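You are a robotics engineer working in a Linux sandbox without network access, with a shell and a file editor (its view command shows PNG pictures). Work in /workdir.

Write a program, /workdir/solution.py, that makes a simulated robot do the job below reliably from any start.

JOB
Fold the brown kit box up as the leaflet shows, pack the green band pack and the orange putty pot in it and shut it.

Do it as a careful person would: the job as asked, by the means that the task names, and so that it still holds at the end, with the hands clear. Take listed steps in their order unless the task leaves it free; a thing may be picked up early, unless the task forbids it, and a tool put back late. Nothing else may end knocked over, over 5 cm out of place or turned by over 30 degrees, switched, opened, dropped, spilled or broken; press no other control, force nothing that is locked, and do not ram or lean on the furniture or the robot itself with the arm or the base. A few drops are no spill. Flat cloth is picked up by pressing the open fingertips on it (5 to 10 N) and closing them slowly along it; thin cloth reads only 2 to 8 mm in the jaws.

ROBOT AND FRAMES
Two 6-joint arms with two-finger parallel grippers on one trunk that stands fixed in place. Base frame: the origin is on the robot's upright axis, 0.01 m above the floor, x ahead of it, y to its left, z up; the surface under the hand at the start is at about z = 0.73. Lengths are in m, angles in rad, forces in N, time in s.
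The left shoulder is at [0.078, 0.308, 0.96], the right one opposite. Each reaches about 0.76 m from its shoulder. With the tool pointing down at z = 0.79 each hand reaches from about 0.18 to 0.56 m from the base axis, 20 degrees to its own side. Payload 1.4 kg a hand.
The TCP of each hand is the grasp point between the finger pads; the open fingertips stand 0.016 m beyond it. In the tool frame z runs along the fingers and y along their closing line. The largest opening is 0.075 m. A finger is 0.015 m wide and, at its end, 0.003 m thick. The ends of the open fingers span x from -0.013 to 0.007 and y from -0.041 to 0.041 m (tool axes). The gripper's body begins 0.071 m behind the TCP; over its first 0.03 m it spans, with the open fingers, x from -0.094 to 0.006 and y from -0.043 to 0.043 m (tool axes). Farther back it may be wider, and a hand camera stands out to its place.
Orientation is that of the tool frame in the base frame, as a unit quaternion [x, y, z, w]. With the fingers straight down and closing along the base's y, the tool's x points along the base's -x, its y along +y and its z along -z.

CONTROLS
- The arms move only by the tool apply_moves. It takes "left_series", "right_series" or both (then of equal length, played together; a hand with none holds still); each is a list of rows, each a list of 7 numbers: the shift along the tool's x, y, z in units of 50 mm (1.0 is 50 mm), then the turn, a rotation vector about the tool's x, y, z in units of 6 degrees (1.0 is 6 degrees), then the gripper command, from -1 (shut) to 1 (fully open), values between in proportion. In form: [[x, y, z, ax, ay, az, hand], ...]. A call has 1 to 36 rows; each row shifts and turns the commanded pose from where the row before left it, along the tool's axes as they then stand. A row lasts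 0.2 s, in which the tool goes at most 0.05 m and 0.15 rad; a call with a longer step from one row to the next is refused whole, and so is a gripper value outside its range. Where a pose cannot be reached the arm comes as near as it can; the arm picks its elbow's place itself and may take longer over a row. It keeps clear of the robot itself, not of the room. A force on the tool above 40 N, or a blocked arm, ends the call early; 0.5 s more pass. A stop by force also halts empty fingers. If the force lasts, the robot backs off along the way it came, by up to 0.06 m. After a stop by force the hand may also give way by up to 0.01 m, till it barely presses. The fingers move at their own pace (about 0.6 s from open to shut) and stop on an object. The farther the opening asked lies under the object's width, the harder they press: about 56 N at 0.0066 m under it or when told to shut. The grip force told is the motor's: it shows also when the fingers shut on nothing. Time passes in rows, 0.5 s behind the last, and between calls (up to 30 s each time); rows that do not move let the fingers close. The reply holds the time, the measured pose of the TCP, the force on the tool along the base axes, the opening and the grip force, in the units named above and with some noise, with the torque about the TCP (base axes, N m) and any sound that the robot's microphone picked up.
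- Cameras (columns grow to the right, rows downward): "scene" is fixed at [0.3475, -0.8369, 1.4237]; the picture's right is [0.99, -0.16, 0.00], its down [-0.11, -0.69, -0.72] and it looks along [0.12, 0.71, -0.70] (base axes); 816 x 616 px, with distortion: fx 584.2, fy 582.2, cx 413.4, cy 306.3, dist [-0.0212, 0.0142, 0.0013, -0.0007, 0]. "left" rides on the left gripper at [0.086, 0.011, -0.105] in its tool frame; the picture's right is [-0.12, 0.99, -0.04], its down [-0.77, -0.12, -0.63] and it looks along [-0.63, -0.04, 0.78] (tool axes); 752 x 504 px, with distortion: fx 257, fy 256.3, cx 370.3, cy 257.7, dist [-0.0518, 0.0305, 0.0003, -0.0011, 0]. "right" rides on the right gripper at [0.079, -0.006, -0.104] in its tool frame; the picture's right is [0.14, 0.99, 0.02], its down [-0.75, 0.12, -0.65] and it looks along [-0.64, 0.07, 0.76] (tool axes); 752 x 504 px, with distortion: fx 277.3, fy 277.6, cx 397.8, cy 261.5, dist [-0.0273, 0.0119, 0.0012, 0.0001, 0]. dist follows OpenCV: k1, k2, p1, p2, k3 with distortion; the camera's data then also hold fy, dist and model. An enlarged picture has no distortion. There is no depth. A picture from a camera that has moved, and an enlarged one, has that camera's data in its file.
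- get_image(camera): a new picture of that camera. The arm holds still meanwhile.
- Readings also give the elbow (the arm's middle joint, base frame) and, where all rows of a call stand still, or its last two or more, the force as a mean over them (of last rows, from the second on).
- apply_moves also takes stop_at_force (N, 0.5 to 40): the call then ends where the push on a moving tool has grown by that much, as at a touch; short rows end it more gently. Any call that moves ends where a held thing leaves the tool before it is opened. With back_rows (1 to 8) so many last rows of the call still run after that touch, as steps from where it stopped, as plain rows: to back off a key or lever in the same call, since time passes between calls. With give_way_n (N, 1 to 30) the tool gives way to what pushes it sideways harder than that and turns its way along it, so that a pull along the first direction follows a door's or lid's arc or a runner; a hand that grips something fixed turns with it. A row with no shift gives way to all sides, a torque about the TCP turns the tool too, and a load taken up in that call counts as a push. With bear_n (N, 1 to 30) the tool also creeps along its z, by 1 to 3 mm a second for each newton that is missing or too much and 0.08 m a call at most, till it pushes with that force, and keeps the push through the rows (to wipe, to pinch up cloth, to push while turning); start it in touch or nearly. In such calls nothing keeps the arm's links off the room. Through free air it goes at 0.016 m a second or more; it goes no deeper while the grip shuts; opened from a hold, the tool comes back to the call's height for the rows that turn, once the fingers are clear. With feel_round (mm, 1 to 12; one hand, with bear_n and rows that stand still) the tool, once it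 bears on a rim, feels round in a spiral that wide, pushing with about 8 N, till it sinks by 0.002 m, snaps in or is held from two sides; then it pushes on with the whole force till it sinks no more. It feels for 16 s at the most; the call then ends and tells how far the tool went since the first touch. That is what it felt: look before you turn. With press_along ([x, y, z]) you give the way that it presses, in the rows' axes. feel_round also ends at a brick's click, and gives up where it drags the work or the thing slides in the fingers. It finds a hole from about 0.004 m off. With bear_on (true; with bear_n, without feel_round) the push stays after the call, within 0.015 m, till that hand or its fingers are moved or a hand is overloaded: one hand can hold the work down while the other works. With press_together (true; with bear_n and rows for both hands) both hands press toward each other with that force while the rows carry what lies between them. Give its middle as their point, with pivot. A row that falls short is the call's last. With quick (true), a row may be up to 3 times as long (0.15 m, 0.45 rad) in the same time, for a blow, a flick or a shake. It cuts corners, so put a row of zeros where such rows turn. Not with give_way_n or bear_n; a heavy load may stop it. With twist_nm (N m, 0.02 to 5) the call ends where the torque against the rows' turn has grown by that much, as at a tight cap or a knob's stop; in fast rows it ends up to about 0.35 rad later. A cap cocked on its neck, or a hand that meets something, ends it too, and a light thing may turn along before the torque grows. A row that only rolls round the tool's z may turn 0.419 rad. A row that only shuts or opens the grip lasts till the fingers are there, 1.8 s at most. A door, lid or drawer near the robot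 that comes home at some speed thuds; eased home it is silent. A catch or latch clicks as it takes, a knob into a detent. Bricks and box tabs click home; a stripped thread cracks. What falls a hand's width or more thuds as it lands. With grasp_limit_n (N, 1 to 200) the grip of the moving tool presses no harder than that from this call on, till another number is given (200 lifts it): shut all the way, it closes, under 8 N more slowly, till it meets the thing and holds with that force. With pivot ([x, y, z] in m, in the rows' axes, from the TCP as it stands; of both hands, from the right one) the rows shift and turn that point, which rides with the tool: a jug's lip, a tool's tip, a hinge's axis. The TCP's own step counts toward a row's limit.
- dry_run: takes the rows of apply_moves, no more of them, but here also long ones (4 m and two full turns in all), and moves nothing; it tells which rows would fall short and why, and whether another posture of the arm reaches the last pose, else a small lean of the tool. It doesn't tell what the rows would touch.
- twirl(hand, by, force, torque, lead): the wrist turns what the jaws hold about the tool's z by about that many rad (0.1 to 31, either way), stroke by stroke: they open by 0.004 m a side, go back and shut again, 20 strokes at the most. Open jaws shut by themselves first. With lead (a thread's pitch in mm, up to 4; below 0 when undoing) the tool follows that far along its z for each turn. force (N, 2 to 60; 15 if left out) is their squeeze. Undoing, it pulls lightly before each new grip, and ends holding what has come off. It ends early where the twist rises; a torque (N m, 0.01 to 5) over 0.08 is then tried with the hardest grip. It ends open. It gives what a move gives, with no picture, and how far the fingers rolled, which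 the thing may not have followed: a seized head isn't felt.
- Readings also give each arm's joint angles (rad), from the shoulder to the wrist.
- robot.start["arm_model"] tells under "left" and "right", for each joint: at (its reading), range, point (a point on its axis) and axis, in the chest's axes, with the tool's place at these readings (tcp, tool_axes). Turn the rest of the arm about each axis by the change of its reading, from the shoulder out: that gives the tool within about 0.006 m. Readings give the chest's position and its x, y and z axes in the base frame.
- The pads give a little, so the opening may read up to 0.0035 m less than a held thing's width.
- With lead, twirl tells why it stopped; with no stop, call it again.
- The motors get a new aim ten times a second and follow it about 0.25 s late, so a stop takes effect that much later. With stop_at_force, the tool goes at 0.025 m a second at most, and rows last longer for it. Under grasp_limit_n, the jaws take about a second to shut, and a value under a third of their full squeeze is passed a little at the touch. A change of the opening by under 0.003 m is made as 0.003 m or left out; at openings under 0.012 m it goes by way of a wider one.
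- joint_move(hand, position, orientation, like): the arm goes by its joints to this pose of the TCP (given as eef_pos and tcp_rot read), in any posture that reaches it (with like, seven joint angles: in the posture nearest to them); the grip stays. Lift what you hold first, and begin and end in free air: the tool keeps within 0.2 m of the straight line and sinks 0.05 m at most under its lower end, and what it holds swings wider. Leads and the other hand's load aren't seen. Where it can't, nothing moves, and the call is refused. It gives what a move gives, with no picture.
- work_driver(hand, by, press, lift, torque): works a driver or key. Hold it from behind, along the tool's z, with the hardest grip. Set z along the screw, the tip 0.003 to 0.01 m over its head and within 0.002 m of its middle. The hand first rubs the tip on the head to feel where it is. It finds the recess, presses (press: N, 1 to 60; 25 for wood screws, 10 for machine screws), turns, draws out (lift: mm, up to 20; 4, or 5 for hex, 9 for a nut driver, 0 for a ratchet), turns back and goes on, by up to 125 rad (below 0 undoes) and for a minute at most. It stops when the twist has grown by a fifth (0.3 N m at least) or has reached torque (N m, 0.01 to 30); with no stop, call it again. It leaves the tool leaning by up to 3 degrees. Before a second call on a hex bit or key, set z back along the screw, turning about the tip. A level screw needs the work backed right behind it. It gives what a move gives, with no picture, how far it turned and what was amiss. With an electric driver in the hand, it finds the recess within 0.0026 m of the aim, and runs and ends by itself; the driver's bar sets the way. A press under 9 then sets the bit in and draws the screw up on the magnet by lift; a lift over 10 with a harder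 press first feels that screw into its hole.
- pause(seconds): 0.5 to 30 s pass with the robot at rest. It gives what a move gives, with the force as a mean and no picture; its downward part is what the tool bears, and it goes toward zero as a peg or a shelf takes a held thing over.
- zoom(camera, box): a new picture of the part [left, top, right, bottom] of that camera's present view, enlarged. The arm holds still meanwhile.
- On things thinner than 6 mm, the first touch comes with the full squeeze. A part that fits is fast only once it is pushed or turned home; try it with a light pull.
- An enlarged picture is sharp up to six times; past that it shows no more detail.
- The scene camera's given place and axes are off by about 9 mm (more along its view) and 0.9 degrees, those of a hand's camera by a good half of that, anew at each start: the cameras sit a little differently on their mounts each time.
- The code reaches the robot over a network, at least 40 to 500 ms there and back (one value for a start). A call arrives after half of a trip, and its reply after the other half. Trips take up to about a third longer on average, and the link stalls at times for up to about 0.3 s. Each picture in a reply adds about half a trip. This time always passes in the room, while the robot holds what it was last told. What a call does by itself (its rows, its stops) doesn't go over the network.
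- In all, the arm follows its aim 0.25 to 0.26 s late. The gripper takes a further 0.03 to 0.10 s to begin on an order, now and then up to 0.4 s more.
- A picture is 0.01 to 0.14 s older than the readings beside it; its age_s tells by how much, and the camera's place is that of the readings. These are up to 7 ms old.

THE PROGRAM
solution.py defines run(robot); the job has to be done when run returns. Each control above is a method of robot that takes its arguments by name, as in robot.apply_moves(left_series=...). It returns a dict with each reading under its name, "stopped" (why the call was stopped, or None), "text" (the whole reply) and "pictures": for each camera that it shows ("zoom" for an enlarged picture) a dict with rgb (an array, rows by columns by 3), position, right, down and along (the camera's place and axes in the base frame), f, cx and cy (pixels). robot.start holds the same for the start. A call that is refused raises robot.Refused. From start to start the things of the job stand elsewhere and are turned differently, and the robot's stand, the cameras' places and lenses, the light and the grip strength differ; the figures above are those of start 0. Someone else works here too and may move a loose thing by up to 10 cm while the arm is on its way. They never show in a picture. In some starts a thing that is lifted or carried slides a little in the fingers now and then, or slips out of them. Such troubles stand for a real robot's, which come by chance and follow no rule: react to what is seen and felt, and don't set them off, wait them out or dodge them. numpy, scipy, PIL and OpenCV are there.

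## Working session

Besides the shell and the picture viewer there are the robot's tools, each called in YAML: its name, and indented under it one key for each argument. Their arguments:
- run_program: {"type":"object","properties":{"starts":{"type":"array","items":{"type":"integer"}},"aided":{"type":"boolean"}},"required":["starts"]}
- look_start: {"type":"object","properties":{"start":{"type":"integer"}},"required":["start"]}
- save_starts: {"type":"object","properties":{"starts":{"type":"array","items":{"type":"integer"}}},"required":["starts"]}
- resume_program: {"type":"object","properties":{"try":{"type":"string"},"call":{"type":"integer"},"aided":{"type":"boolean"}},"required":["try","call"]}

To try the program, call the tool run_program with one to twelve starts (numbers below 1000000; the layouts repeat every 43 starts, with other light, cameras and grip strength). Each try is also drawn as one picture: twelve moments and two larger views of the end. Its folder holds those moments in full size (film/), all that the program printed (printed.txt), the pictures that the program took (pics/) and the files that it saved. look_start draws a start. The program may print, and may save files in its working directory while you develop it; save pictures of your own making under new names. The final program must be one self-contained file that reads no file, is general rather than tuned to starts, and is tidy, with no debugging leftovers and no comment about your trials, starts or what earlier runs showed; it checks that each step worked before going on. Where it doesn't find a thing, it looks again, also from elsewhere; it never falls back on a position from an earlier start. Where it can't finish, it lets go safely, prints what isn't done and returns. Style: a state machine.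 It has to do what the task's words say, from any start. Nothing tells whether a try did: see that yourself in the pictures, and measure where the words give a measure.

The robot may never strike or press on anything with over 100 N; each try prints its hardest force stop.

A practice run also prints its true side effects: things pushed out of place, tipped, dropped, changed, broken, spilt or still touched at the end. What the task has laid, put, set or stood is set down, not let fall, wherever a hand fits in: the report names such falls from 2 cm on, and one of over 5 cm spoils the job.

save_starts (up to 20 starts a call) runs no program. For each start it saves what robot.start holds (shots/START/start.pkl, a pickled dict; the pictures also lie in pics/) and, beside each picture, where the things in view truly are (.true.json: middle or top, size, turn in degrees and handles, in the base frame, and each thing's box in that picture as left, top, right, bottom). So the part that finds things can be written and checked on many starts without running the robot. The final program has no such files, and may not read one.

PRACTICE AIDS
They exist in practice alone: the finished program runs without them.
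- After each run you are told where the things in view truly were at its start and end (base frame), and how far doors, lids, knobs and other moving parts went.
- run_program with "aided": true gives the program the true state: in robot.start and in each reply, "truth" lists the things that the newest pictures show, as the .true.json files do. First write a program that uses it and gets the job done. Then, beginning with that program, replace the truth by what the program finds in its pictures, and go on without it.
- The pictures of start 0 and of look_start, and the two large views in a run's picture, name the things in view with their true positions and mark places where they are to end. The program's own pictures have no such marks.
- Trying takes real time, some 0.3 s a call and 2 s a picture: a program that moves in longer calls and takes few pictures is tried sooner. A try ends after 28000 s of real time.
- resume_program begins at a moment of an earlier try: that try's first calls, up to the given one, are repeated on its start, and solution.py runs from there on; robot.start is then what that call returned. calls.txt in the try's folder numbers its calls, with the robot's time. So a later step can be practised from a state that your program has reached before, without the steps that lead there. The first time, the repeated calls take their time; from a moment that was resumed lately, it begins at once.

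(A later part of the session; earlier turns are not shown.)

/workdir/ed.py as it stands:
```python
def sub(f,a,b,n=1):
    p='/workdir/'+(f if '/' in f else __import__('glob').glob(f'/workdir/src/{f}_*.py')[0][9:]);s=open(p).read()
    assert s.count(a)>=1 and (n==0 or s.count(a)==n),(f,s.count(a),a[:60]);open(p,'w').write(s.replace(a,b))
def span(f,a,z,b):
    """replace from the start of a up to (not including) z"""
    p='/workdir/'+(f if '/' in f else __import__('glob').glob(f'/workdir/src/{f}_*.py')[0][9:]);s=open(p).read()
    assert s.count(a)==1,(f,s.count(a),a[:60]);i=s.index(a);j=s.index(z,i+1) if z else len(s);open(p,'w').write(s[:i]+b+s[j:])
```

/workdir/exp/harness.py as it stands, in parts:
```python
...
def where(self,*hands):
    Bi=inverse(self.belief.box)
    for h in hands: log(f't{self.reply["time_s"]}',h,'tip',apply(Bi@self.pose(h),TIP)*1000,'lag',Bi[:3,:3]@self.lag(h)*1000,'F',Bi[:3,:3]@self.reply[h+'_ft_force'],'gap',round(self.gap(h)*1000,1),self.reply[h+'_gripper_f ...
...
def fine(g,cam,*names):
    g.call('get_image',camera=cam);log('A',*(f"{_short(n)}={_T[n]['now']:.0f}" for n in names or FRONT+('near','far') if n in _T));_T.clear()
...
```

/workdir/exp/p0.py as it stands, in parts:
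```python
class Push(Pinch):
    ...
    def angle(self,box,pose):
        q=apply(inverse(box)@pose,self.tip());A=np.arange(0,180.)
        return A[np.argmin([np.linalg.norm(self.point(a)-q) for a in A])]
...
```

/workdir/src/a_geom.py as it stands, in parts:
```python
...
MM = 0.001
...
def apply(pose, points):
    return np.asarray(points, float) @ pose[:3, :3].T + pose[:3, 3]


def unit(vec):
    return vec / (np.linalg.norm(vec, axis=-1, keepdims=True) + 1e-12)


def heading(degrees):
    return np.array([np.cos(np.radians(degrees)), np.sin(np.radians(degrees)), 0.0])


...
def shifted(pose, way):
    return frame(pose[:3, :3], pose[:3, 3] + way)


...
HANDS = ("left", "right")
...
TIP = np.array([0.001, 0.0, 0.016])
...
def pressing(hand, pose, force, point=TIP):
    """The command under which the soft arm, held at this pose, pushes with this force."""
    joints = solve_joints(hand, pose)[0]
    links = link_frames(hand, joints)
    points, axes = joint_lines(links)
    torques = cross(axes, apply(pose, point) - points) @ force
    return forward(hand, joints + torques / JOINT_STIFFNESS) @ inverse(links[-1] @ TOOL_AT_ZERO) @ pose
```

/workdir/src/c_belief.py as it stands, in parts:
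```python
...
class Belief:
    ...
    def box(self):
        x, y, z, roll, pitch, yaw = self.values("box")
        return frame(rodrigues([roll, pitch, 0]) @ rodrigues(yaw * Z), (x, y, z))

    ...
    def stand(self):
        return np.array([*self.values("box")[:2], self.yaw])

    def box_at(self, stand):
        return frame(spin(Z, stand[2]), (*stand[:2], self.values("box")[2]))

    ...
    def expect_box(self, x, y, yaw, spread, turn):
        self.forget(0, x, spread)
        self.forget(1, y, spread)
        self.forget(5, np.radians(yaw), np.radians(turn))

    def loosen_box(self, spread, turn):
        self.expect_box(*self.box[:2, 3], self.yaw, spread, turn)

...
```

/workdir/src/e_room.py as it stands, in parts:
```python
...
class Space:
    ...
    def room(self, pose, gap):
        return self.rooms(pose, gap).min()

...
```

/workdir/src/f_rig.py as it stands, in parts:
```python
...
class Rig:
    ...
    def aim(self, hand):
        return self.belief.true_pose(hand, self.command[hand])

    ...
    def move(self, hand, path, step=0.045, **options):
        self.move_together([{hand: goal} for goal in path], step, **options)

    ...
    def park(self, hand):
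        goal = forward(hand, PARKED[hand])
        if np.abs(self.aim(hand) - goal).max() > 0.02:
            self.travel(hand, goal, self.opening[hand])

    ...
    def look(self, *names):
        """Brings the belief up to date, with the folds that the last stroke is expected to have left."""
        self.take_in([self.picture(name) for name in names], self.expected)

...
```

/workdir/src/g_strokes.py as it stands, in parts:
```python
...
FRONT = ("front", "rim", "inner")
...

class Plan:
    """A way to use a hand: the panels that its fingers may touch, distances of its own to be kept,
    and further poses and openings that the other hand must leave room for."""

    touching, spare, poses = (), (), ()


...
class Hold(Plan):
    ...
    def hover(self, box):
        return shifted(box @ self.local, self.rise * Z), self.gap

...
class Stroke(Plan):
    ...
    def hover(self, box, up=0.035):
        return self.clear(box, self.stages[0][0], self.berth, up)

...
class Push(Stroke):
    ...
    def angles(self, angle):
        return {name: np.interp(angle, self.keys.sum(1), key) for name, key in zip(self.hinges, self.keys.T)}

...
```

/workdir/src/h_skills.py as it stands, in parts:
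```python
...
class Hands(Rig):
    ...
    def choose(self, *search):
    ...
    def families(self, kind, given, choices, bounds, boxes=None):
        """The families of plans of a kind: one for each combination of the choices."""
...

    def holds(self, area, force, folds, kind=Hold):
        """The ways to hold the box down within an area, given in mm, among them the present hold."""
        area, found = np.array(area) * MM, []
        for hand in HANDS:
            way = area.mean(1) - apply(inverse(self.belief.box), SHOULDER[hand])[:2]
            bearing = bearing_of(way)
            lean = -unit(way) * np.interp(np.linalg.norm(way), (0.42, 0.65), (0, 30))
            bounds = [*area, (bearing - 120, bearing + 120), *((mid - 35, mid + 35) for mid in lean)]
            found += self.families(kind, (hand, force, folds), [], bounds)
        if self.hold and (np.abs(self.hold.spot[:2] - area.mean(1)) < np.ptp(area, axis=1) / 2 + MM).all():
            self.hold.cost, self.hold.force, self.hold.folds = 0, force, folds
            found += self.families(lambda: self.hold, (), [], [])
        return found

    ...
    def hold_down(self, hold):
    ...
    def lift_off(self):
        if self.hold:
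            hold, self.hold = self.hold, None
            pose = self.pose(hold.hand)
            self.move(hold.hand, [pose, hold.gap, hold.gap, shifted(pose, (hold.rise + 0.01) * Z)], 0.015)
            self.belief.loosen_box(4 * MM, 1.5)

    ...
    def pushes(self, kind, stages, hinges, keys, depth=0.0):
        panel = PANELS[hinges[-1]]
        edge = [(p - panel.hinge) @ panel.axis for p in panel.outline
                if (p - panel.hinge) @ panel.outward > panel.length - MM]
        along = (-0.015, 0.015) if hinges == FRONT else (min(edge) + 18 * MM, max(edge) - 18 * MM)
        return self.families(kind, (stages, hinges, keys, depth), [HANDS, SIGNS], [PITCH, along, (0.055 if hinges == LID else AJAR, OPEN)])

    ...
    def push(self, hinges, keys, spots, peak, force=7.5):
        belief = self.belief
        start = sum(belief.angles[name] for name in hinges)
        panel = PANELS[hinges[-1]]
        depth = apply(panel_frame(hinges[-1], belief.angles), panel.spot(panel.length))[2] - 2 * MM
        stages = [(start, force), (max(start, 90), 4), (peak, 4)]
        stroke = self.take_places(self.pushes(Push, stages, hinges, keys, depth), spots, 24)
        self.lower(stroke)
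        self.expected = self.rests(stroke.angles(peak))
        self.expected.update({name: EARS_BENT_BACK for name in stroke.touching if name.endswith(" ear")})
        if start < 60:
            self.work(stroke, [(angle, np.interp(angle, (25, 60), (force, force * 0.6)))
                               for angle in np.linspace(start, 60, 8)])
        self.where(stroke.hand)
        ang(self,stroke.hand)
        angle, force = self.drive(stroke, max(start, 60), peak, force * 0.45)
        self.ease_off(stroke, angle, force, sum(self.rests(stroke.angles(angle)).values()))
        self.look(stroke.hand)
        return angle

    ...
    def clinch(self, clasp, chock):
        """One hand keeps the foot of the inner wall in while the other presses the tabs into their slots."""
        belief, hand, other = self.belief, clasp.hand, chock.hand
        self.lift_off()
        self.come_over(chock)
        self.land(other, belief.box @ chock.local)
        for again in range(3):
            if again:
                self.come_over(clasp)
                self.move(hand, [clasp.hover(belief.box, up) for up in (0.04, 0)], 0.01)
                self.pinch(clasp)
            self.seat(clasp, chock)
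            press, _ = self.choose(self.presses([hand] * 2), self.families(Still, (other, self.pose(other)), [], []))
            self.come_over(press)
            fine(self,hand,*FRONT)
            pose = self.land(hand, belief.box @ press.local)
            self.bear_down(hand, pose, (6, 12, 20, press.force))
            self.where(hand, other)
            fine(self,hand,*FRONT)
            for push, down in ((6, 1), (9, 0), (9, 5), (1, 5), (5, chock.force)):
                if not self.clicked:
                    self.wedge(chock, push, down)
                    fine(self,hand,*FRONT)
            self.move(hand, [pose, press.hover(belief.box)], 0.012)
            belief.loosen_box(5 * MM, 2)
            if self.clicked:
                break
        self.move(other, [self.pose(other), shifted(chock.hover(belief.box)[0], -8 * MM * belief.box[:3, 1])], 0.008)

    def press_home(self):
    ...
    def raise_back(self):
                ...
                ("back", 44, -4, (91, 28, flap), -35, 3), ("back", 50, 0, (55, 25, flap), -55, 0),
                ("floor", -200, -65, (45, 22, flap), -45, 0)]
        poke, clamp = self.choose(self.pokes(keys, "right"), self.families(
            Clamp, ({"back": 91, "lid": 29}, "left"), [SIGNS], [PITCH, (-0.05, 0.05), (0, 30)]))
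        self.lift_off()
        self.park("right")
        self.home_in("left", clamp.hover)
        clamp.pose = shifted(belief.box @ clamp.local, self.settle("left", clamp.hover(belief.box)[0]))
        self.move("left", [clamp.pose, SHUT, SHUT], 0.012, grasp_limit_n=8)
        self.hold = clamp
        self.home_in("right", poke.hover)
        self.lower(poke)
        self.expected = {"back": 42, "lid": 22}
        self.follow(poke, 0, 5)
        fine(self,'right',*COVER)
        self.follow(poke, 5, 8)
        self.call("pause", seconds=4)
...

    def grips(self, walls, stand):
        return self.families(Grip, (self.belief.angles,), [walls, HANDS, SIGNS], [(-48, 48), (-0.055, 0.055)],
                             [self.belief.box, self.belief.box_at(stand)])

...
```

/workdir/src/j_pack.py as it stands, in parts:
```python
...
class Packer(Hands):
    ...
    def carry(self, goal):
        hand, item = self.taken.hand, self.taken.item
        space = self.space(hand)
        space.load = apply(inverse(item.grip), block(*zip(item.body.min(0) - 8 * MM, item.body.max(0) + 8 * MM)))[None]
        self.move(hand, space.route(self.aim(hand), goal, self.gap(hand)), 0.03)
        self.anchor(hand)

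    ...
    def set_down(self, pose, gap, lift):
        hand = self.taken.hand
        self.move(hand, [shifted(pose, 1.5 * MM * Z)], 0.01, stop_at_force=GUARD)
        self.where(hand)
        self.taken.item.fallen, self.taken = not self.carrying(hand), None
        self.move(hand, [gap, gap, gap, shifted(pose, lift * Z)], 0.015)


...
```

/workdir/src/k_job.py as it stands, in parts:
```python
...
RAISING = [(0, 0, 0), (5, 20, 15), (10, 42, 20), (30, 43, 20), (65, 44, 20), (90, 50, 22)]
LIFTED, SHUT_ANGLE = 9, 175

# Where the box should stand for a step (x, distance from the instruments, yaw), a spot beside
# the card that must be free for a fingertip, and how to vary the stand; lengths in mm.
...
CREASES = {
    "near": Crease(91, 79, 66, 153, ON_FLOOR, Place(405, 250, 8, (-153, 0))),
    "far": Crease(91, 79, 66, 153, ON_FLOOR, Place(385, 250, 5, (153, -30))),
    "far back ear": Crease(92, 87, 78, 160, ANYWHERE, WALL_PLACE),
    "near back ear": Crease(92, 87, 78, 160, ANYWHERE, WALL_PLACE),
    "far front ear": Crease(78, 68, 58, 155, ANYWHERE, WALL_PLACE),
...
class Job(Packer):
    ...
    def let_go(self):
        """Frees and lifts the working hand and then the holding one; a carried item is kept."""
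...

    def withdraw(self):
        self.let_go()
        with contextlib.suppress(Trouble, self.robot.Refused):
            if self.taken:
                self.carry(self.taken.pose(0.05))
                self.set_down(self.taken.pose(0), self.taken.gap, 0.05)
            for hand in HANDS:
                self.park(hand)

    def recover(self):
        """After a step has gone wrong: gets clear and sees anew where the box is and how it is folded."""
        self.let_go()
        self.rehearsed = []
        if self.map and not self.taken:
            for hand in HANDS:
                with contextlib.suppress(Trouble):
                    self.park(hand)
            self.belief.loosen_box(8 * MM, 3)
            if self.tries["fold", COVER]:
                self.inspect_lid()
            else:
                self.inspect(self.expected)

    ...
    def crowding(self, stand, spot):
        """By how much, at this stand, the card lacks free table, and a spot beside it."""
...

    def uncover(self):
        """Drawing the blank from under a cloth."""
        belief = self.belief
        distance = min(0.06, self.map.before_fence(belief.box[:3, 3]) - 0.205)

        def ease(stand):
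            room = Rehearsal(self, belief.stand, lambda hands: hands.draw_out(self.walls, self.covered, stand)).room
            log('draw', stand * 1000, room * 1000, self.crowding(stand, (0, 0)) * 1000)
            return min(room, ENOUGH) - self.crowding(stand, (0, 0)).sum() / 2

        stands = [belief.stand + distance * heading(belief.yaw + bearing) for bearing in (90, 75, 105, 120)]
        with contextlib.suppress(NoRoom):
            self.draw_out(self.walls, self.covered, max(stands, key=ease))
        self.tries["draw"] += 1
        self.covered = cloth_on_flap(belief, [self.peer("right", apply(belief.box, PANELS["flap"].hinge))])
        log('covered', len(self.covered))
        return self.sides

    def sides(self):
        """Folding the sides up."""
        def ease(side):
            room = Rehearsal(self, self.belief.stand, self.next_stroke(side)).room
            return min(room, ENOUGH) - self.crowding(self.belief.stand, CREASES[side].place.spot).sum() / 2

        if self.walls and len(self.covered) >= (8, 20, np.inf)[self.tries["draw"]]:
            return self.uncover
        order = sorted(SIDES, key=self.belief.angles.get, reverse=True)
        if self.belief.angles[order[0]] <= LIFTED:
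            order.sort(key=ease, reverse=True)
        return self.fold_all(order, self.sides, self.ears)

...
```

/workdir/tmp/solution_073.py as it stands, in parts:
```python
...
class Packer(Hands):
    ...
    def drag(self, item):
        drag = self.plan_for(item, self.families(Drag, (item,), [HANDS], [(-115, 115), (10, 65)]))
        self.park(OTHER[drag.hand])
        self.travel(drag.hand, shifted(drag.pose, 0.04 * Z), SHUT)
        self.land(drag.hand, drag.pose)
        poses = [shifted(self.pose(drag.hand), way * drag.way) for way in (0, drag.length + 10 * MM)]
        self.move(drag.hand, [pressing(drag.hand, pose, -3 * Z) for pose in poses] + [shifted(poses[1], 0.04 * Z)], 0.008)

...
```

```bash
cd /workdir && grep -n "Clamp" runs/091_start20/log.txt | cut -c1-160; awk -F'[# ]' '$2>=640' runs/091_start20/log.txt | grep -v -E " tip |roomiest|rehearsed" | cut -c1-190 | head -50; grep -n "def guesses" -A75 src/d_fit.py | cut -d- -f2-
```

```text
488:#742 planned Poke right lid at-1 f-1 p5 s-0.0 g0 Clamp left front at-24 f1 p-2 l3 g32
#640 fit l 0.87 [400.  85.] 8 d [ 0.  8. -4.] 1  rim=81/73 inner=99/106
#646 felt 0.9
#649 fit r 0.81 [400.  85.] 8 d [ 0.  8. -4.] 1  rim=81/73 inner=99/106
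#652 lowered 0
#654 drive 76 79 2.7 1
#655 drive 95 95 2.4 2
#656 drive 111 109 2.4 3
#657 drive 125 121 2.6 3
#658 drive 137 135 3.0 3
#659 drive 151 152 3.2 3
#660 drive 165 168 3.1 3
#664 fit r 0.85 [402.  84.] 8 d [ 2.  7. -4.] 1  rim=81/73 inner=99/106 nw=96/97
#664 CK wings t1344
#664 stand [402.  84.   8.] 7.9 0
#664 planned Prise right flap at-26 f-1 p11 g53 Hold left [  26. -180.] lean [-13.  19.] x [-1. -0.]
#666 fit r 0.73 [403.  82.] 7 d [ 3.  5. -4.] 0  rim=81/73 inner=99/106
#671 felt 0.4
#682 fit r 0.73 [403.  81.] 7 d [ 3.  4. -4.] 0  rim=81/73 inner=99/106 flap=15/14
#682 CK wings t1376
#682 stand [403.  81.   7.] 6.1 0
#682 planned Push right flap at-2 f-1 p3 g43 Hold left [   1. -160.] lean [-10.  10.] x [-0.8 -0.5]
#686 fit l 0.64 [401.  85.] 8 d [ 1.  8. -4.] 1  rim=81/73 inner=99/106
#692 felt 0.9
#695 fit r 0.79 [401.  81.] 8 d [ 1.  4. -4.] 1  rim=81/73 inner=99/106
#698 lowered 2
#700 drive 76 73 2.7 1
#701 drive 89 87 3.0 0
#702 drive 103 100 3.2 1
#703 drive 116 114 3.5 1
#704 drive 117 116 3.7 1
#708 fit r 0.72 [401.  79.] 7 d [ 1.  2. -4.] 0  rim=81/73 inner=99/106 flap=72/71
#708 CK wings t1426
#708 CK back t1426
#708 stand [393.  25.   3.] 16.0 0
#712 fit l 0.65 [402.  83.] 8 d [ 2.  5. -4.] 1  rim=81/73 inner=99/106
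#717 fit ls 0.79 [395.  26.] 3 d [ 2.  7. -4.] 1  rim=81/73 inner=99/106
#717 planned Prise right lid at7 f-1 p2 g73 Hold left [-7. 36.] lean [2. 0.] x [0.6 0.8]
#719 fit l 0.70 [395.  27.] 3 d [ 2.  8. -4.] 1  rim=81/73 inner=99/106
#723 felt -1.4
#726 fit r 0.74 [394.  24.] 3 d [ 1.  5. -2.] 1  rim=81/73 inner=99/106
#731 felt -0.2
#742 fit r 0.67 [394.  24.] 3 d [ 1.  5. -2.] 1  rim=81/73 inner=99/106 lid=15/15
#742 CK back t1493
#742 stand [394.  24.   3.] 4.8 0
#742 planned Poke right lid at-1 f-1 p5 s-0.0 g0 Clamp left front at-24 f1 p-2 l3 g32
#746 fit l 0.69 [394.  26.] 3 d [ 1.  7. -4.] 1  rim=81/73 inner=99/106
#751 fit r 0.66 [394.  26.] 3 d [ 1.  5. -4.] 0  rim=81/73 inner=99/106
#754 lowered 1
#756 A back=13 lid=36 flap=71
#759 A back=73 lid=18
189:def guesses(before, folds):
    """Angles to be tried, with their unlikeliness: all mixtures of listed angles, or shares of the expected folds."""
    if any(isinstance(angles, tuple) for angles in folds.values()):
        return [(dict(zip(folds, angles)), 0) for angles in itertools.product(*folds.values())]
    change = sum(abs(angle - before[name]) for name, angle in folds.items())
    return [({name: before[name] + share * (angle - before[name]) for name, angle in folds.items()}, 2 * abs(share - 1))
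            for share in (np.linspace(0, 1.4, int(change / 9) + 3) if folds else [1])]


# How well a belief matches pictures, and the amount and share of the box's edges that was found in them.
Fit = collections.namedtuple("Fit", "score found share belief")


def search_folds(belief, views, folds):
    """The best fit of the box for several guesses of how far the expected folds have come."""
    fits = []
    for angles, unlikeliness in guesses(belief.angles, folds):
        guess = copy.deepcopy(belief)
        for name, angle in angles.items():
            guess.expect(name, angle, 7)
        found, sketched = fit_box(guess, views).T
        sunk = -min(outline[:, 2].min() for outline in outlines(guess.angles))
        score = (2 * found - sketched) @ (2, 1) - unlikeliness - 3 * max(sunk / MM - 6, 0)
        fits.append(Fit(score, found @ (2, 1), found @ (2, 1) / (sketched @ (2, 1) + 20), guess))
    best = max(fits, key=lambda fit: fit.score)
    for score, *_, rival in fits:
        for name in folds:
            if score > best.score - 5 and abs(rival.angles[name] - best.belief.angles[name]) > 10:
                best.belief.expect(name, best.belief.angles[name], 10)
    return best


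def search_knocks(best, views, hinges):
    """Improves a fit where these hinges are in doubt or may have been knocked, which seldom folds one much further."""
    knocks = {}
    for name in hinges:
        angle, doubt = best.belief.angles[name], best.belief.doubt(name)
        fit = search_folds(best.belief, views, {name: tuple(a for a in ANY_ANGLE if a < max(angle, 0) + 30 or doubt > 8)})
        margin = 4 + abs(fit.belief.angles[name] - angle) / 20
        if min(fit.score - best.score, 2 * (fit.found - best.found)) > margin and fit.belief.doubt(name) < 4:
            knocks[name] = fit
    if not knocks:
        return best
    return search_knocks(knocks.pop(max(knocks, key=lambda name: knocks[name].score)), views, knocks)
```

```bash
cd /workdir && awk -F'[# ]' '$2>=759' runs/091_start20/log.txt | grep -v -E "roomiest|rehearsed" | cut -c1-150 | tail -32; tail -12 runs/091_start20/calls.txt | cut -c1-150; cat runs/091_start20/printed.txt | tail -3
```

```text
#826 planned Put left -37,1 y-94 l26 r-1 [31.6 27.2  7. ]
#829 item green 1.0 [572. 139. 743.] 58 [573. 129. 757.] -124.0 0
#836 t1755.6 left tip [183.2  86.4   0.8] lag [ 0.6 -1.6  5.9] F [ 0.3 -2.3  8.1] gap 69.0 0.0 tilt [-18.9 -17. ]
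#837 t1758.4 left tip [184.8  86.9   4.3] lag [ 2.1 -1.1  1.1] F [-5.2  2.5  0.1] gap 45.4 13.9 tilt [-19.1 -17.2]
#838 CK pack t1760
#840 in hand 0.98 [ 5.   1.6 -2.1] [ 1.  -1.5  0.8]
#841 fit l 0.21 [367.  23.] 6 d [-3.  4. -3.] -10  front=89/50 rim=81/44 inner=99/69 near=90/85 nfe=90/83 nbe=81/88 far=89/84 ffe=89/82 fw=-10~3/94
#841 TROUBLE the box does not look as expected
#844 in hand 0.96 [ 0.7  1.1 -0.1] [ 0.9 -0.3  0.7]
#845 fit l 0.24 [388.  27.] 4 d [18.  8. -3.] -12  front=89/50 rim=81/44 inner=99/69 near=90/85 nfe=90/83 nbe=80/88 far=89/84 ffe=89/82
#845 TROUBLE the box does not look as expected
#848 in hand 0.98 [-0.7  0.1 -0.3] [0.8 0.4 0.5]
#849 fit l 0.20 [366.  22.] 7 d [-4.  3. -3.] -9  front=89/50 rim=81/44 inner=99/69 near=90/85 nfe=90/83 nbe=81/88 far=89/84 ffe=89/82
#849 TROUBLE the box does not look as expected
#852 in hand 0.99 [-0.4 -0.3 -0.2] [0.7 0.2 0.1]
#853 fit l 0.24 [363.  43.] 5 d [-7. 24. -3.] -11  front=89/50 rim=81/44 inner=99/69 near=90/85 nfe=90/83 nbe=81/88 far=89/84 ffe=89/82
#853 TROUBLE the box does not look as expected
#856 in hand 0.99 [-0.4 -0.4  0. ] [ 0.4  0.  -0.1]
#857 fit l 0.24 [364.  43.] 4 d [-6. 24. -3.] -12  front=89/50 rim=81/44 inner=99/69 lid=21/15 near=90/85 nfe=90/83 nbe=81/88 far=89/84 ffe=89/82
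#857 TROUBLE the box does not look as expected
#860 in hand 0.98 [ 1.3  0.7 -0.3] [ 0.2 -0.1 -0.2]
#861 fit l 0.18 [368.  24.] 7 d [-2.  5. -3.] -9  front=89/50 rim=81/44 inner=99/69 near=90/85 nfe=90/83 nbe=81/88 far=89/84 ffe=89/82
#861 TROUBLE the box does not look as expected
#864 in hand 0.99 [-0.7 -0.6  0.3] [0.2 0.3 0. ]
#865 fit l 0.24 [365.  43.] 4 d [-5. 24. -3.] -12  front=89/50 rim=81/44 inner=99/69 lid=21/15 near=90/85 nfe=90/83 nbe=81/88 far=89/84 ffe=89/82
#865 TROUBLE the box does not look as expected
#868 in hand 0.98 [0.4 0.7 0.4] [ 0.  -0.4 -0.2]
#869 fit l 0.21 [367.  24.] 7 d [-3.  5. -3.] -9  front=89/50 rim=81/44 inner=99/69 near=90/85 nfe=90/83 nbe=81/88 far=89/84 ffe=89/82 fbe=-22/96
#869 TROUBLE the box does not look as expected
#872 in hand 0.99 [-1.3 -0.7 -0.9] [0.1 0.7 0. ]
#873 fit l 0.22 [365.  43.] 4 d [-5. 24. -3.] -12  front=89/50 rim=81/44 inner=99/69 near=90/85 nfe=90/83 nbe=80/88 far=89/84 ffe=89/82
#873 TROUBLE the box does not look as expected
863 1858.5 s apply_moves
864 1858.8 s get_image
865 1859.5 s get_image
866 1872.4 s apply_moves
867 1874.1 s apply_moves
868 1874.4 s get_image
869 1875.2 s get_image
870 1889.5 s apply_moves
871 1891.3 s apply_moves
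872 1891.6 s get_image
873 1892.5 s get_image
874 1904.8 s apply_moves
Not done: packing the band pack and the putty pot, and all that follows it (the box does not look as expected).
```

```bash
cd /workdir && cp -r src old/src091 && cat > tmp/f19.py <<'EOF'
from ed import *
sub('g','''class Plan:
    """A way''','''def folds_at(hinges, keys, angle):
    """The angles of some hinges, between their keys, when they add up to this angle."""
    return {name: np.interp(angle, np.sum(keys, 1), key) for name, key in zip(hinges, np.transpose(keys))}


class Plan:
    """A way''')
sub('g','''        return {name: np.interp(angle, self.keys.sum(1), key) for name, key in zip(self.hinges, self.keys.T)}''','''        return folds_at(self.hinges, self.keys, angle)''')
sub('h','def holds(self, area, force, folds, kind=Hold):','def holds(self, area, force, folds, boxes=None):')
sub('h','self.families(kind, (hand, force, folds), [], bounds)','self.families(Hold, (hand, force, folds), [], bounds, boxes)')
sub('h','self.pushes(Push, stages, hinges, keys, depth), spots, 24)','self.pushes(Push, stages, hinges, keys, depth), spots, 24, folds_at(hinges, keys, peak))')
sub('h','''            self.move(hand, [pose, press.hover(belief.box)], 0.012)
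            belief.loosen_box(5 * MM, 2)
            if self.clicked:
                break
        self.move(other, [self.pose(other), shifted(chock.hover(belief.box)[0], -8 * MM * belief.box[:3, 1])], 0.008)
''','''            if self.clicked or again == 2:
                clear = shifted(self.pose(other), -16 * MM * belief.box[:3, 1])
                self.move(other, [self.pose(other), shifted(clear, 2 * MM * Z), shifted(clear, chock.rise * Z)], 0.008)
                self.where(hand, other)
                fine(self,hand,*FRONT)
            self.move(hand, [pose, press.hover(belief.box)], 0.012)
            belief.loosen_box(5 * MM, 2)
            if self.clicked:
                return
''')
sub('h','0.012, grasp_limit_n=8)','0.012, grasp_limit_n=6)')
sub('h','''    def grips(self, walls, stand):''','''    def drag(self, stand):
        """Slides the flat blank to another stand under pressing fingertips."""
        belief, goal = self.belief, self.belief.box_at(stand)
        self.lift_off()
        hold, = self.choose(self.holds(((-10, 25), (-50, -20)), 10, (), [belief.box, goal]))
        self.hold_down(hold)
        hand, way = hold.hand, (goal - belief.box)[:3, 3] * [1, 1, 0]
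        self.move(hand, [pressing(hand, shifted(hold.pose, share * way), hold.force * (0.4 * unit(way) - Z), hold.tip)
                         for share in np.linspace(0, 1, 4)], 0.008)
        self.where(hand)
        x, y, _ = belief.box[:3, 3] + apply(self.pose(hand) - hold.pose, hold.tip)
        self.lift_off()
        belief.expect_box(x, y, belief.yaw, 10 * MM, 5)
        self.look(hand, "scene")

    def grips(self, walls, stand):''')
sub('k','''    def uncover(self):''','''    def bring_out(self):
        """Sliding the blank out to where both hands have room."""
        def unease(stand):
            return self.crowding(stand, CREASES["far"].place.spot).sum() - stand[0] / 5

        stands = [self.belief.stand + distance * heading(bearing)
                  for distance in np.arange(30, 91, 10) * MM for bearing in range(-45, 46, 15)]
        self.tries["drag"] += 1
        with contextlib.suppress(NoRoom):
            self.drag(min(stands, key=unease))
        return self.sides

    def uncover(self):''')
sub('k','''        if self.walls and len(self.covered) >=''','''        if not self.walls and self.belief.stand[0] < NEAREST and len(self.covered) < 8 and self.tries["drag"] < 3:
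            return self.bring_out
        if self.walls and len(self.covered) >=''')
sub('k','LIFTED, SHUT_ANGLE = 9, 175\n','LIFTED, SHUT_ANGLE = 9, 175\nNEAREST = 0.285\n')
span('k','    def withdraw(self):','    def recover(self):','''    def withdraw(self):
        """Gets the hands clear; a carried item is set down first, if it can be where it was taken."""
        quietly = contextlib.suppress(Trouble, self.robot.Refused)
        self.let_go()
        take = self.taken
        if take:
            with quietly:
                self.carry(take.pose(0.05))
            with quietly:
                pose = self.aim(take.hand)
                self.set_down(shifted(pose, apply(take.pose(0) - pose, TIP) * Z), take.gap, 0.05)
        for hand in HANDS:
            with quietly:
                self.park(hand)

''')
EOF
PYTHONPATH=. python3 tmp/f19.py && grep -n "def apply" -A4 src/a_geom.py; grep -n "def box_at" -A4 src/c_belief.py; grep -n "def stand" -A4 src/c_belief.py; cat > exp/sides.py <<'EOF'
VERB=0;UNTIL='ears'
EOF
./mk exp/sides.py
```

```text
61:def apply(pose, points):
62-    return np.asarray(points, float) @ pose[:3, :3].T + pose[:3, 3]
63-
64-
65-def unit(vec):
65:    def box_at(self, stand):
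66-        return frame(spin(Z, stand[2]), (*stand[:2], self.values("box")[2]))
67-
68-    @property
69-    def angles(self):
62:    def stand(self):
63-        return np.array([*self.values("box")[:2], self.yaw])
64-
65-    def box_at(self, stand):
66-        return frame(spin(Z, stand[2]), (*stand[:2], self.values("box")[2]))
```

run_program:
  starts: [25,68,51]
  aided: true

```text
start 25: the program ran to its end; ended at 330 s after 168 calls; force stops 0; side effects: kit box is still touched; picture: runs/092_start25/film.png
truly, at the start (base frame, m): brown kit box middle [0.261, -0.173, 0.737], turned -174.0 degrees; green band pack middle [0.525, -0.002, 0.755], turned 107.0 degrees; brown kit box inside top [0.261, -0.175, 0.739], turned -174.0 degrees; orange putty pot middle [0.513, -0.126, 0.758], turned 170.0 degrees; blue lead middle [0.439, 0.363, 0.749]; brown kit box left back ear middle [0.39, -0.267, 0.737], turned to 0.0 degrees (shut 90.0, open 0.0); red lead middle [0.436, 0.332, 0.749]; brown kit box left lid wing middle [0.391, -0.375, 0.737], turned to 0.0 degrees (shut 90.0, open 0.0); black lead middle [0.434, 0.3, 0.749]; brown kit box back wall middle [0.273, -0.281, 0.737], turned to -0.0 degrees (shut 90.0, open 0.0); yellow lead middle [0.431, 0.27, 0.749]; brown kit box lid middle [0.284, -0.383, 0.737], turned to 0.0 degrees (shut 90.0, open 0.0); brown kit box left side middle [0.378, -0.16, 0.737], turned to 0.0 degrees (shut 90.0, open 0.0); blue plug middle [0.211, 0.384, 0.753], turned 84.0 degrees; green lead middle [0.428, 0.239, 0.749]; red plug middle [0.208, 0.353, 0.753], turned -94.0 degrees
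truly, at the end (base frame, m): brown kit box middle [0.389, -0.164, 0.737], turned -171.0 degrees; green band pack middle [0.525, -0.002, 0.755], turned 108.0 degrees; brown kit box inside top [0.39, -0.165, 0.739], turned -171.0 degrees; orange putty pot middle [0.514, -0.125, 0.758], turned 170.0 degrees; brown kit box front wall middle [0.372, -0.057, 0.737], turned to 0.0 degrees (shut 90.0, open 0.0); brown kit box right side middle [0.297, -0.178, 0.764], turned to 86.6 degrees (shut 90.0, open 0.0); brown kit box left side middle [0.482, -0.148, 0.764], turned to 84.6 degrees (shut 90.0, open 0.0); brown kit box wall top middle [0.367, -0.027, 0.737], turned to -0.0 degrees (shut 90.0, open 0.0); brown kit box left front ear middle [0.468, -0.042, 0.764], turned to -6.0 degrees (shut 90.0, open 0.0); brown kit box right front ear middle [0.274, -0.074, 0.764], turned to -12.1 degrees (shut 90.0, open 0.0); brown kit box inner wall middle [0.362, 0.002, 0.737], turned to -0.0 degrees (shut 90.0, open 0.0); brown kit box right back ear middle [0.309, -0.285, 0.764], turned to -12.0 degrees (shut 90.0, open 0.0); brown kit box back wall middle [0.407, -0.27, 0.737], turned to 0.0 degrees (shut 90.0, open 0.0); kit goods board middle [0.542, -0.052, 0.741], turned -91.0 degrees; brown kit box left back ear middle [0.502, -0.254, 0.764], turned to -6.0 degrees (shut 90.0, open 0.0); brown kit box right lid wing middle [0.318, -0.393, 0.737], turned to 0.1 degrees (shut 90.0, open 0.0)
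truly, parts that move: brown kit box left back ear turns from 90 (shut) to 0 (open) degrees: 0 at the start, -17.5 to 0 on the way, -6 at the end; brown kit box left lid wing turns from 90 (shut) to 0 (open) degrees: 0 at the start, 0 to 0 on the way, 0 at the end; brown kit box back wall turns from 90 (shut) to 0 (open) degrees: -0 at the start, -0.3 to -0 on the way, 0 at the end; brown kit box lid turns from 90 (shut) to 0 (open) degrees: 0 at the start, 0 to 0.2 on the way, -0 at the end; brown kit box left side turns from 90 (shut) to 0 (open) degrees: 0 at the start, 0 to 142.5 on the way, 84.6 at the end; brown kit box lid flap turns from 90 (shut) to 0 (open) degrees: 0 at the start, 0 to 0 on the way, 0 at the end; brown kit box right lid wing turns from 90 (shut) to 0 (open) degrees: 0 at the start, 0 to 0.1 on the way, 0.1 at the end; brown kit box right back ear turns from 90 (shut) to 0 (open) degrees: 0 at the start, -27.3 to 0 on the way, -12 at the end

start 68: the program ran to its end; ended at 437 s after 216 calls; force stops 0; side effects: kit box is still touched; picture: runs/092_start68/film.png
truly, at the start (base frame, m): brown kit box middle [0.261, -0.173, 0.74], turned -174.0 degrees; green band pack middle [0.525, -0.002, 0.757], turned 107.0 degrees; brown kit box inside top [0.261, -0.175, 0.741], turned -174.0 degrees; orange putty pot middle [0.513, -0.126, 0.76], turned 170.0 degrees; suction unit middle [0.29, 0.163, 0.797], turned 175.0 degrees; brown kit box left back ear middle [0.39, -0.267, 0.74], turned to 0.0 degrees (shut 90.0, open 0.0); brown kit box inner wall middle [0.242, -0.007, 0.74], turned to -0.0 degrees (shut 90.0, open 0.0); brown kit box left lid wing middle [0.391, -0.375, 0.74], turned to 0.0 degrees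 (shut 90.0, open 0.0); brown kit box wall top middle [0.245, -0.036, 0.74], turned to -0.0 degrees (shut 90.0, open 0.0); brown kit box front wall middle [0.249, -0.066, 0.74], turned to -0.0 degrees (shut 90.0, open 0.0); brown kit box back wall middle [0.273, -0.281, 0.74], turned to -0.0 degrees (shut 90.0, open 0.0); brown kit box left front ear middle [0.366, -0.053, 0.74], turned to -0.0 degrees (shut 90.0, open 0.0); brown kit box left side middle [0.378, -0.16, 0.74], turned to 0.0 degrees (shut 90.0, open 0.0); brown kit box lid middle [0.284, -0.383, 0.74], turned to 0.0 degrees (shut 90.0, open 0.0); brown kit box lid flap middle [0.295, -0.481, 0.74], turned to 0.0 degrees (shut 90.0, open 0.0); brown kit box right lid wing middle [0.178, -0.399, 0.74], turned to 0.0 degrees (shut 90.0, open 0.0)
truly, at the end (base frame, m): brown kit box middle [0.393, -0.16, 0.74], turned -172.0 degrees; green band pack middle [0.525, -0.002, 0.757], turned 108.0 degrees; brown kit box inside top [0.393, -0.162, 0.741], turned -172.0 degrees; orange putty pot middle [0.515, -0.125, 0.76], turned 170.0 degrees; brown kit box left side middle [0.486, -0.147, 0.767], turned to 85.7 degrees (shut 90.0, open 0.0); brown kit box right side middle [0.301, -0.173, 0.767], turned to 87.2 degrees (shut 90.0, open 0.0); brown kit box front wall middle [0.378, -0.053, 0.74], turned to 0.0 degrees (shut 90.0, open 0.0); brown kit box left front ear middle [0.475, -0.04, 0.766], turned to -9.5 degrees (shut 90.0, open 0.0); brown kit box wall top middle [0.374, -0.023, 0.74], turned to -0.0 degrees (shut 90.0, open 0.0); brown kit box right front ear middle [0.28, -0.068, 0.766], turned to -13.1 degrees (shut 90.0, open 0.0); brown kit box inner wall middle [0.369, 0.006, 0.74], turned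 to -0.0 degrees (shut 90.0, open 0.0); kit goods board middle [0.543, -0.052, 0.743], turned -91.0 degrees; brown kit box right back ear middle [0.31, -0.28, 0.766], turned to -13.1 degrees (shut 90.0, open 0.0); brown kit box back wall middle [0.408, -0.267, 0.74], turned to 0.0 degrees (shut 90.0, open 0.0); brown kit box left back ear middle [0.504, -0.253, 0.766], turned to -5.6 degrees (shut 90.0, open 0.0); brown kit box right lid wing middle [0.317, -0.388, 0.74], turned to 0.0 degrees (shut 90.0, open 0.0)
truly, parts that move: brown kit box left back ear turns from 90 (shut) to 0 (open) degrees: 0 at the start, -16.7 to 0 on the way, -5.6 at the end; brown kit box inner wall turns from 90 (shut) to 0 (open) degrees: -0 at the start, -0 to -0 on the way, -0 at the end; brown kit box left lid wing turns from 90 (shut) to 0 (open) degrees: 0 at the start, 0 to 0 on the way, 0 at the end; brown kit box wall top turns from 90 (shut) to 0 (open) degrees: -0 at the start, -0 to -0 on the way, -0 at the end; brown kit box front wall turns from 90 (shut) to 0 (open) degrees: -0 at the start, -0 to -0 on the way, 0 at the end; brown kit box back wall turns from 90 (shut) to 0 (open) degrees: -0 at the start, -0.3 to -0 on the way, 0 at the end; brown kit box left front ear turns from 90 (shut) to 0 (open) degrees: -0 at the start, -21.7 to -0 on the way, -9.5 at the end; brown kit box left side turns from 90 (shut) to 0 (open) degrees: 0 at the start, 0 to 144 on the way, 85.7 at the end

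start 51: the program ran to its end; ended at 290 s after 153 calls; force stops 0; side effects: kit box is still touched; picture: runs/092_start51/film.png
truly, at the start (base frame, m): brown kit box middle [0.279, -0.178, 0.733], turned 166.0 degrees; green band pack middle [0.519, -0.016, 0.75], turned 83.0 degrees; brown kit box inside top [0.279, -0.18, 0.734], turned 166.0 degrees; orange putty pot middle [0.52, -0.129, 0.753], turned -70.0 degrees; brown kit box back wall middle [0.253, -0.283, 0.733], turned to -0.0 degrees (shut 90.0, open 0.0); blue lead middle [0.447, 0.344, 0.744]; brown kit box left back ear middle [0.368, -0.31, 0.733], turned to 0.0 degrees (shut 90.0, open 0.0); brown kit box left side middle [0.394, -0.206, 0.733], turned to 0.0 degrees (shut 90.0, open 0.0); red lead middle [0.443, 0.313, 0.744]; black lead middle [0.44, 0.282, 0.744]; brown kit box lid middle [0.229, -0.383, 0.733], turned to 0.0 degrees (shut 90.0, open 0.0); brown kit box left lid wing middle [0.333, -0.412, 0.733], turned to 0.0 degrees (shut 90.0, open 0.0); yellow lead middle [0.437, 0.252, 0.744]; brown kit box right side middle [0.164, -0.15, 0.733], turned to 0.0 degrees (shut 90.0, open 0.0); brown kit box front wall middle [0.305, -0.073, 0.733], turned to -0.0 degrees (shut 90.0, open 0.0); brown kit box left front ear middle [0.419, -0.101, 0.733], turned to -0.0 degrees (shut 90.0, open 0.0)
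truly, at the end (base frame, m): brown kit box middle [0.361, -0.173, 0.733], turned -168.0 degrees; green band pack middle [0.521, -0.016, 0.75], turned 83.0 degrees; brown kit box inside top [0.362, -0.174, 0.734], turned -168.0 degrees; orange putty pot middle [0.521, -0.129, 0.753], turned -70.0 degrees; brown kit box left side middle [0.452, -0.153, 0.759], turned to 86.9 degrees (shut 90.0, open 0.0); brown kit box right back ear middle [0.287, -0.298, 0.759], turned to -10.7 degrees (shut 90.0, open 0.0); brown kit box back wall middle [0.384, -0.279, 0.733], turned to 0.0 degrees (shut 90.0, open 0.0); brown kit box right side middle [0.27, -0.192, 0.759], turned to 86.0 degrees (shut 90.0, open 0.0); brown kit box left back ear middle [0.481, -0.256, 0.759], turned to -12.5 degrees (shut 90.0, open 0.0); brown kit box front wall middle [0.339, -0.067, 0.733], turned to 0.0 degrees (shut 90.0, open 0.0); brown kit box left front ear middle [0.437, -0.047, 0.759], turned to -13.1 degrees (shut 90.0, open 0.0); brown kit box wall top middle [0.333, -0.038, 0.733], turned to -0.0 degrees (shut 90.0, open 0.0); kit goods board middle [0.521, -0.072, 0.736], turned -96.0 degrees; brown kit box right front ear middle [0.242, -0.089, 0.759], turned to -10.8 degrees (shut 90.0, open 0.0); brown kit box right lid wing middle [0.301, -0.405, 0.733], turned to 0.2 degrees (shut 90.0, open 0.0); brown kit box inner wall middle [0.326, -0.009, 0.733], turned to -0.0 degrees (shut 90.0, open 0.0)
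truly, parts that move: brown kit box back wall turns from 90 (shut) to 0 (open) degrees: -0 at the start, -0.1 to -0 on the way, 0 at the end; brown kit box left back ear turns from 90 (shut) to 0 (open) degrees: 0 at the start, -27 to 0 on the way, -12.5 at the end; brown kit box left side turns from 90 (shut) to 0 (open) degrees: 0 at the start, 0 to 146.5 on the way, 86.9 at the end; brown kit box lid turns from 90 (shut) to 0 (open) degrees: 0 at the start, 0 to 0.2 on the way, -0 at the end; brown kit box left lid wing turns from 90 (shut) to 0 (open) degrees: 0 at the start, 0 to 0 on the way, 0 at the end; brown kit box right side turns from 90 (shut) to 0 (open) degrees: 0 at the start, 0 to 145.2 on the way, 86 at the end; brown kit box front wall turns from 90 (shut) to 0 (open) degrees: -0 at the start, -0 to 0.1 on the way, 0 at the end; brown kit box left front ear turns from 90 (shut) to 0 (open) degrees: -0 at the start, -27.9 to 0.3 on the way, -13.1 at the end
```

```bash
cd /workdir; for s in 25 68 51; do echo "== $s"; awk -F'[# ]' '$2>=21 && $2<=150' runs/092_start$s/log.txt | grep -v -E " tip |rehearsed|drive|felt|lowered|item|CK" | cut -c1-130 | grep -E "Hold|far=|TROUBLE|fit .s|Grip" | head -22; done
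```

```text
== 25
#21 roomiest 20.3 6 Hold right [  1. -42.] lean [ 2. -2.] x [-0.3 -1. ]
#33 fit rs 0.92 [ 319. -181.] 4 d [-13. -11.  -0.] 0  
#33 planned Prise right far at16 f1 p12 g53 Hold left [-53. -14.] lean [ 3. 25.] x [0.2 0.9]
#62 fit r 0.83 [ 322. -180.] 5 d [-10. -10.  -2.] 1  far=13/14
#62 planned Push right far at50 f1 p26 g40 Hold left [-53. -14.] lean [ 3. 25.] x [0.2 0.9]
#87 fit r 0.86 [ 321. -177.] 4 d [-10.  -8.  -2.] 0  far=91/85 ffe=-8~7/-6 fbe=-5/-6
#87 roomiest 14.1 2 Grip right far at39 f1 p-2 g0
#92 fit r 0.72 [ 323. -178.] 4 d [-8. -9. -1.] 0  far=90/85
#97 fit rs 0.86 [ 388. -176.] 9 d [ -5. -10.   1.] 0  
#97 roomiest 8.4 19 Prise right near at16 f-1 p3 g50 Hold left [39. 21.] lean [ 0. 29.] x [-0.4  0.8]
#125 roomiest 14.0 2 Grip right far at38 f1 p1 g0
#135 fit rs 0.86 [ 384. -175.] 9 d [ -5. -11.   1.] 0  
#135 planned Push right near at-1 f-1 p-21 g51 Hold left [ 4. 35.] lean [-6. 22.] x [-1.   0.1]
== 68
#21 roomiest 17.6 6 Hold right [ -4. -32.] lean [-1.  2.] x [-0.1 -1. ]
#33 fit rs 0.95 [ 319. -155.] 3 d [ 1. -4. -1.] -1  
#33 planned Prise right far at15 f1 p15 g50 Hold left [-44. -13.] lean [-2. 21.] x [0.1 0.9]
#63 fit r 0.88 [ 319. -156.] 3 d [ 1. -5. -1.] -1  far=4/5
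#63 planned Prise right far at14 f1 p15 g47 Hold left [-44. -13.] lean [-2. 21.] x [0.1 0.9]
#81 fit r 0.79 [ 318. -157.] 3 d [-0. -6. -1.] -1  far=46/47
#81 planned Push right far at57 f1 p31 g40 Hold left [-44. -13.] lean [-2. 21.] x [0.1 0.9]
#112 fit r 0.71 [ 319. -156.] 3 d [ 2. -5. -1.] 0  far=85/86 ffe=-8~7/-10 fbe=-6/-6
#112 roomiest 13.3 2 Grip right far at39 f1 p-2 g0
#122 fit rs 0.87 [ 391. -169.] 9 d [-1. -9.  1.] 0  
#122 planned Prise left near at2 f-1 p21 g71 Hold right [ 35. -65.] lean [ -4. -23.] x [-0.5 -0.8]
#148 planned Prise right near at31 f-1 p-18 g56 Hold left [42. 37.] lean [-1. 26.] x [-0.5  0.8]
== 51
#21 roomiest 21.5 6 Hold right [ -4. -32.] lean [-1.  2.] x [ 0.2 -1. ]
#32 fit rs 0.91 [ 294. -159.] -14 d [-5. -3. -6.] 0  
#32 planned Prise right far at35 f1 p20 g57 Hold left [26.  2.] lean [-8. 16.] x [0.9 0.5]
#60 fit r 0.87 [ 295. -158.] -14 d [-3. -3. -5.] 0  far=11/16
#60 planned Push right far at26 f1 p24 g58 Hold left [-4. 36.] lean [-3. 22.] x [-0.4 -0.9]
#94 fit r 0.72 [ 296. -156.] -13 d [-2.  0. -5.] 1  far=92/87 ffe=-13~3/-13 fbe=-11/-12
#94 roomiest 18.0 1 Grip right far at0 f-1 p0 g0
#100 fit r 0.84 [ 296. -160.] -14 d [-2. -5. -4.] 0  far=91/87
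#105 fit rs 0.94 [ 360. -183.] 11 d [-2. -7. -3.] 0  
#105 planned Prise right near at-29 f-1 p-26 g75 Hold left [ 29. -17.] lean [-5. 29.] x [-0.6  0.7]
#132 planned Push right near at-60 f-1 p-28 g75 Hold left [ 29. -17.] lean [-5. 29.] x [-0.6  0.7]
```

```bash
cd /workdir && ./mk exp/job.py && cat S && df -h /workdir | tail -1 && du -sh runs
```

```text
#!/usr/bin/env python3
"""one summary per start of a run"""
import sys,glob,re
for d in sorted(glob.glob(f'/workdir/runs/{sys.argv[1]}_*'),key=lambda s:int(s.split('start')[1])):
    L=open(d+'/log.txt').read().split('\n');st=None;out=[];n=0
    for l in L:
        m=re.match(r'#(\d+) CK (\w+)',l)
        if m and m[2]!=st: out.append(f'{m[2]}@{m[1]}');st=m[2]
        if 'TROUBLE' in l: out.append('['+l.replace('TROUBLE ','').replace('the ','')[:45]+']')
        if 'Error' in l: out.append(l[:90])
    print(d.split('start')[1],' '.join(out),open(d+'/printed.txt').read().strip()[:150])
/dev/vda        252G   13G   69G  16% /
12G	runs
```

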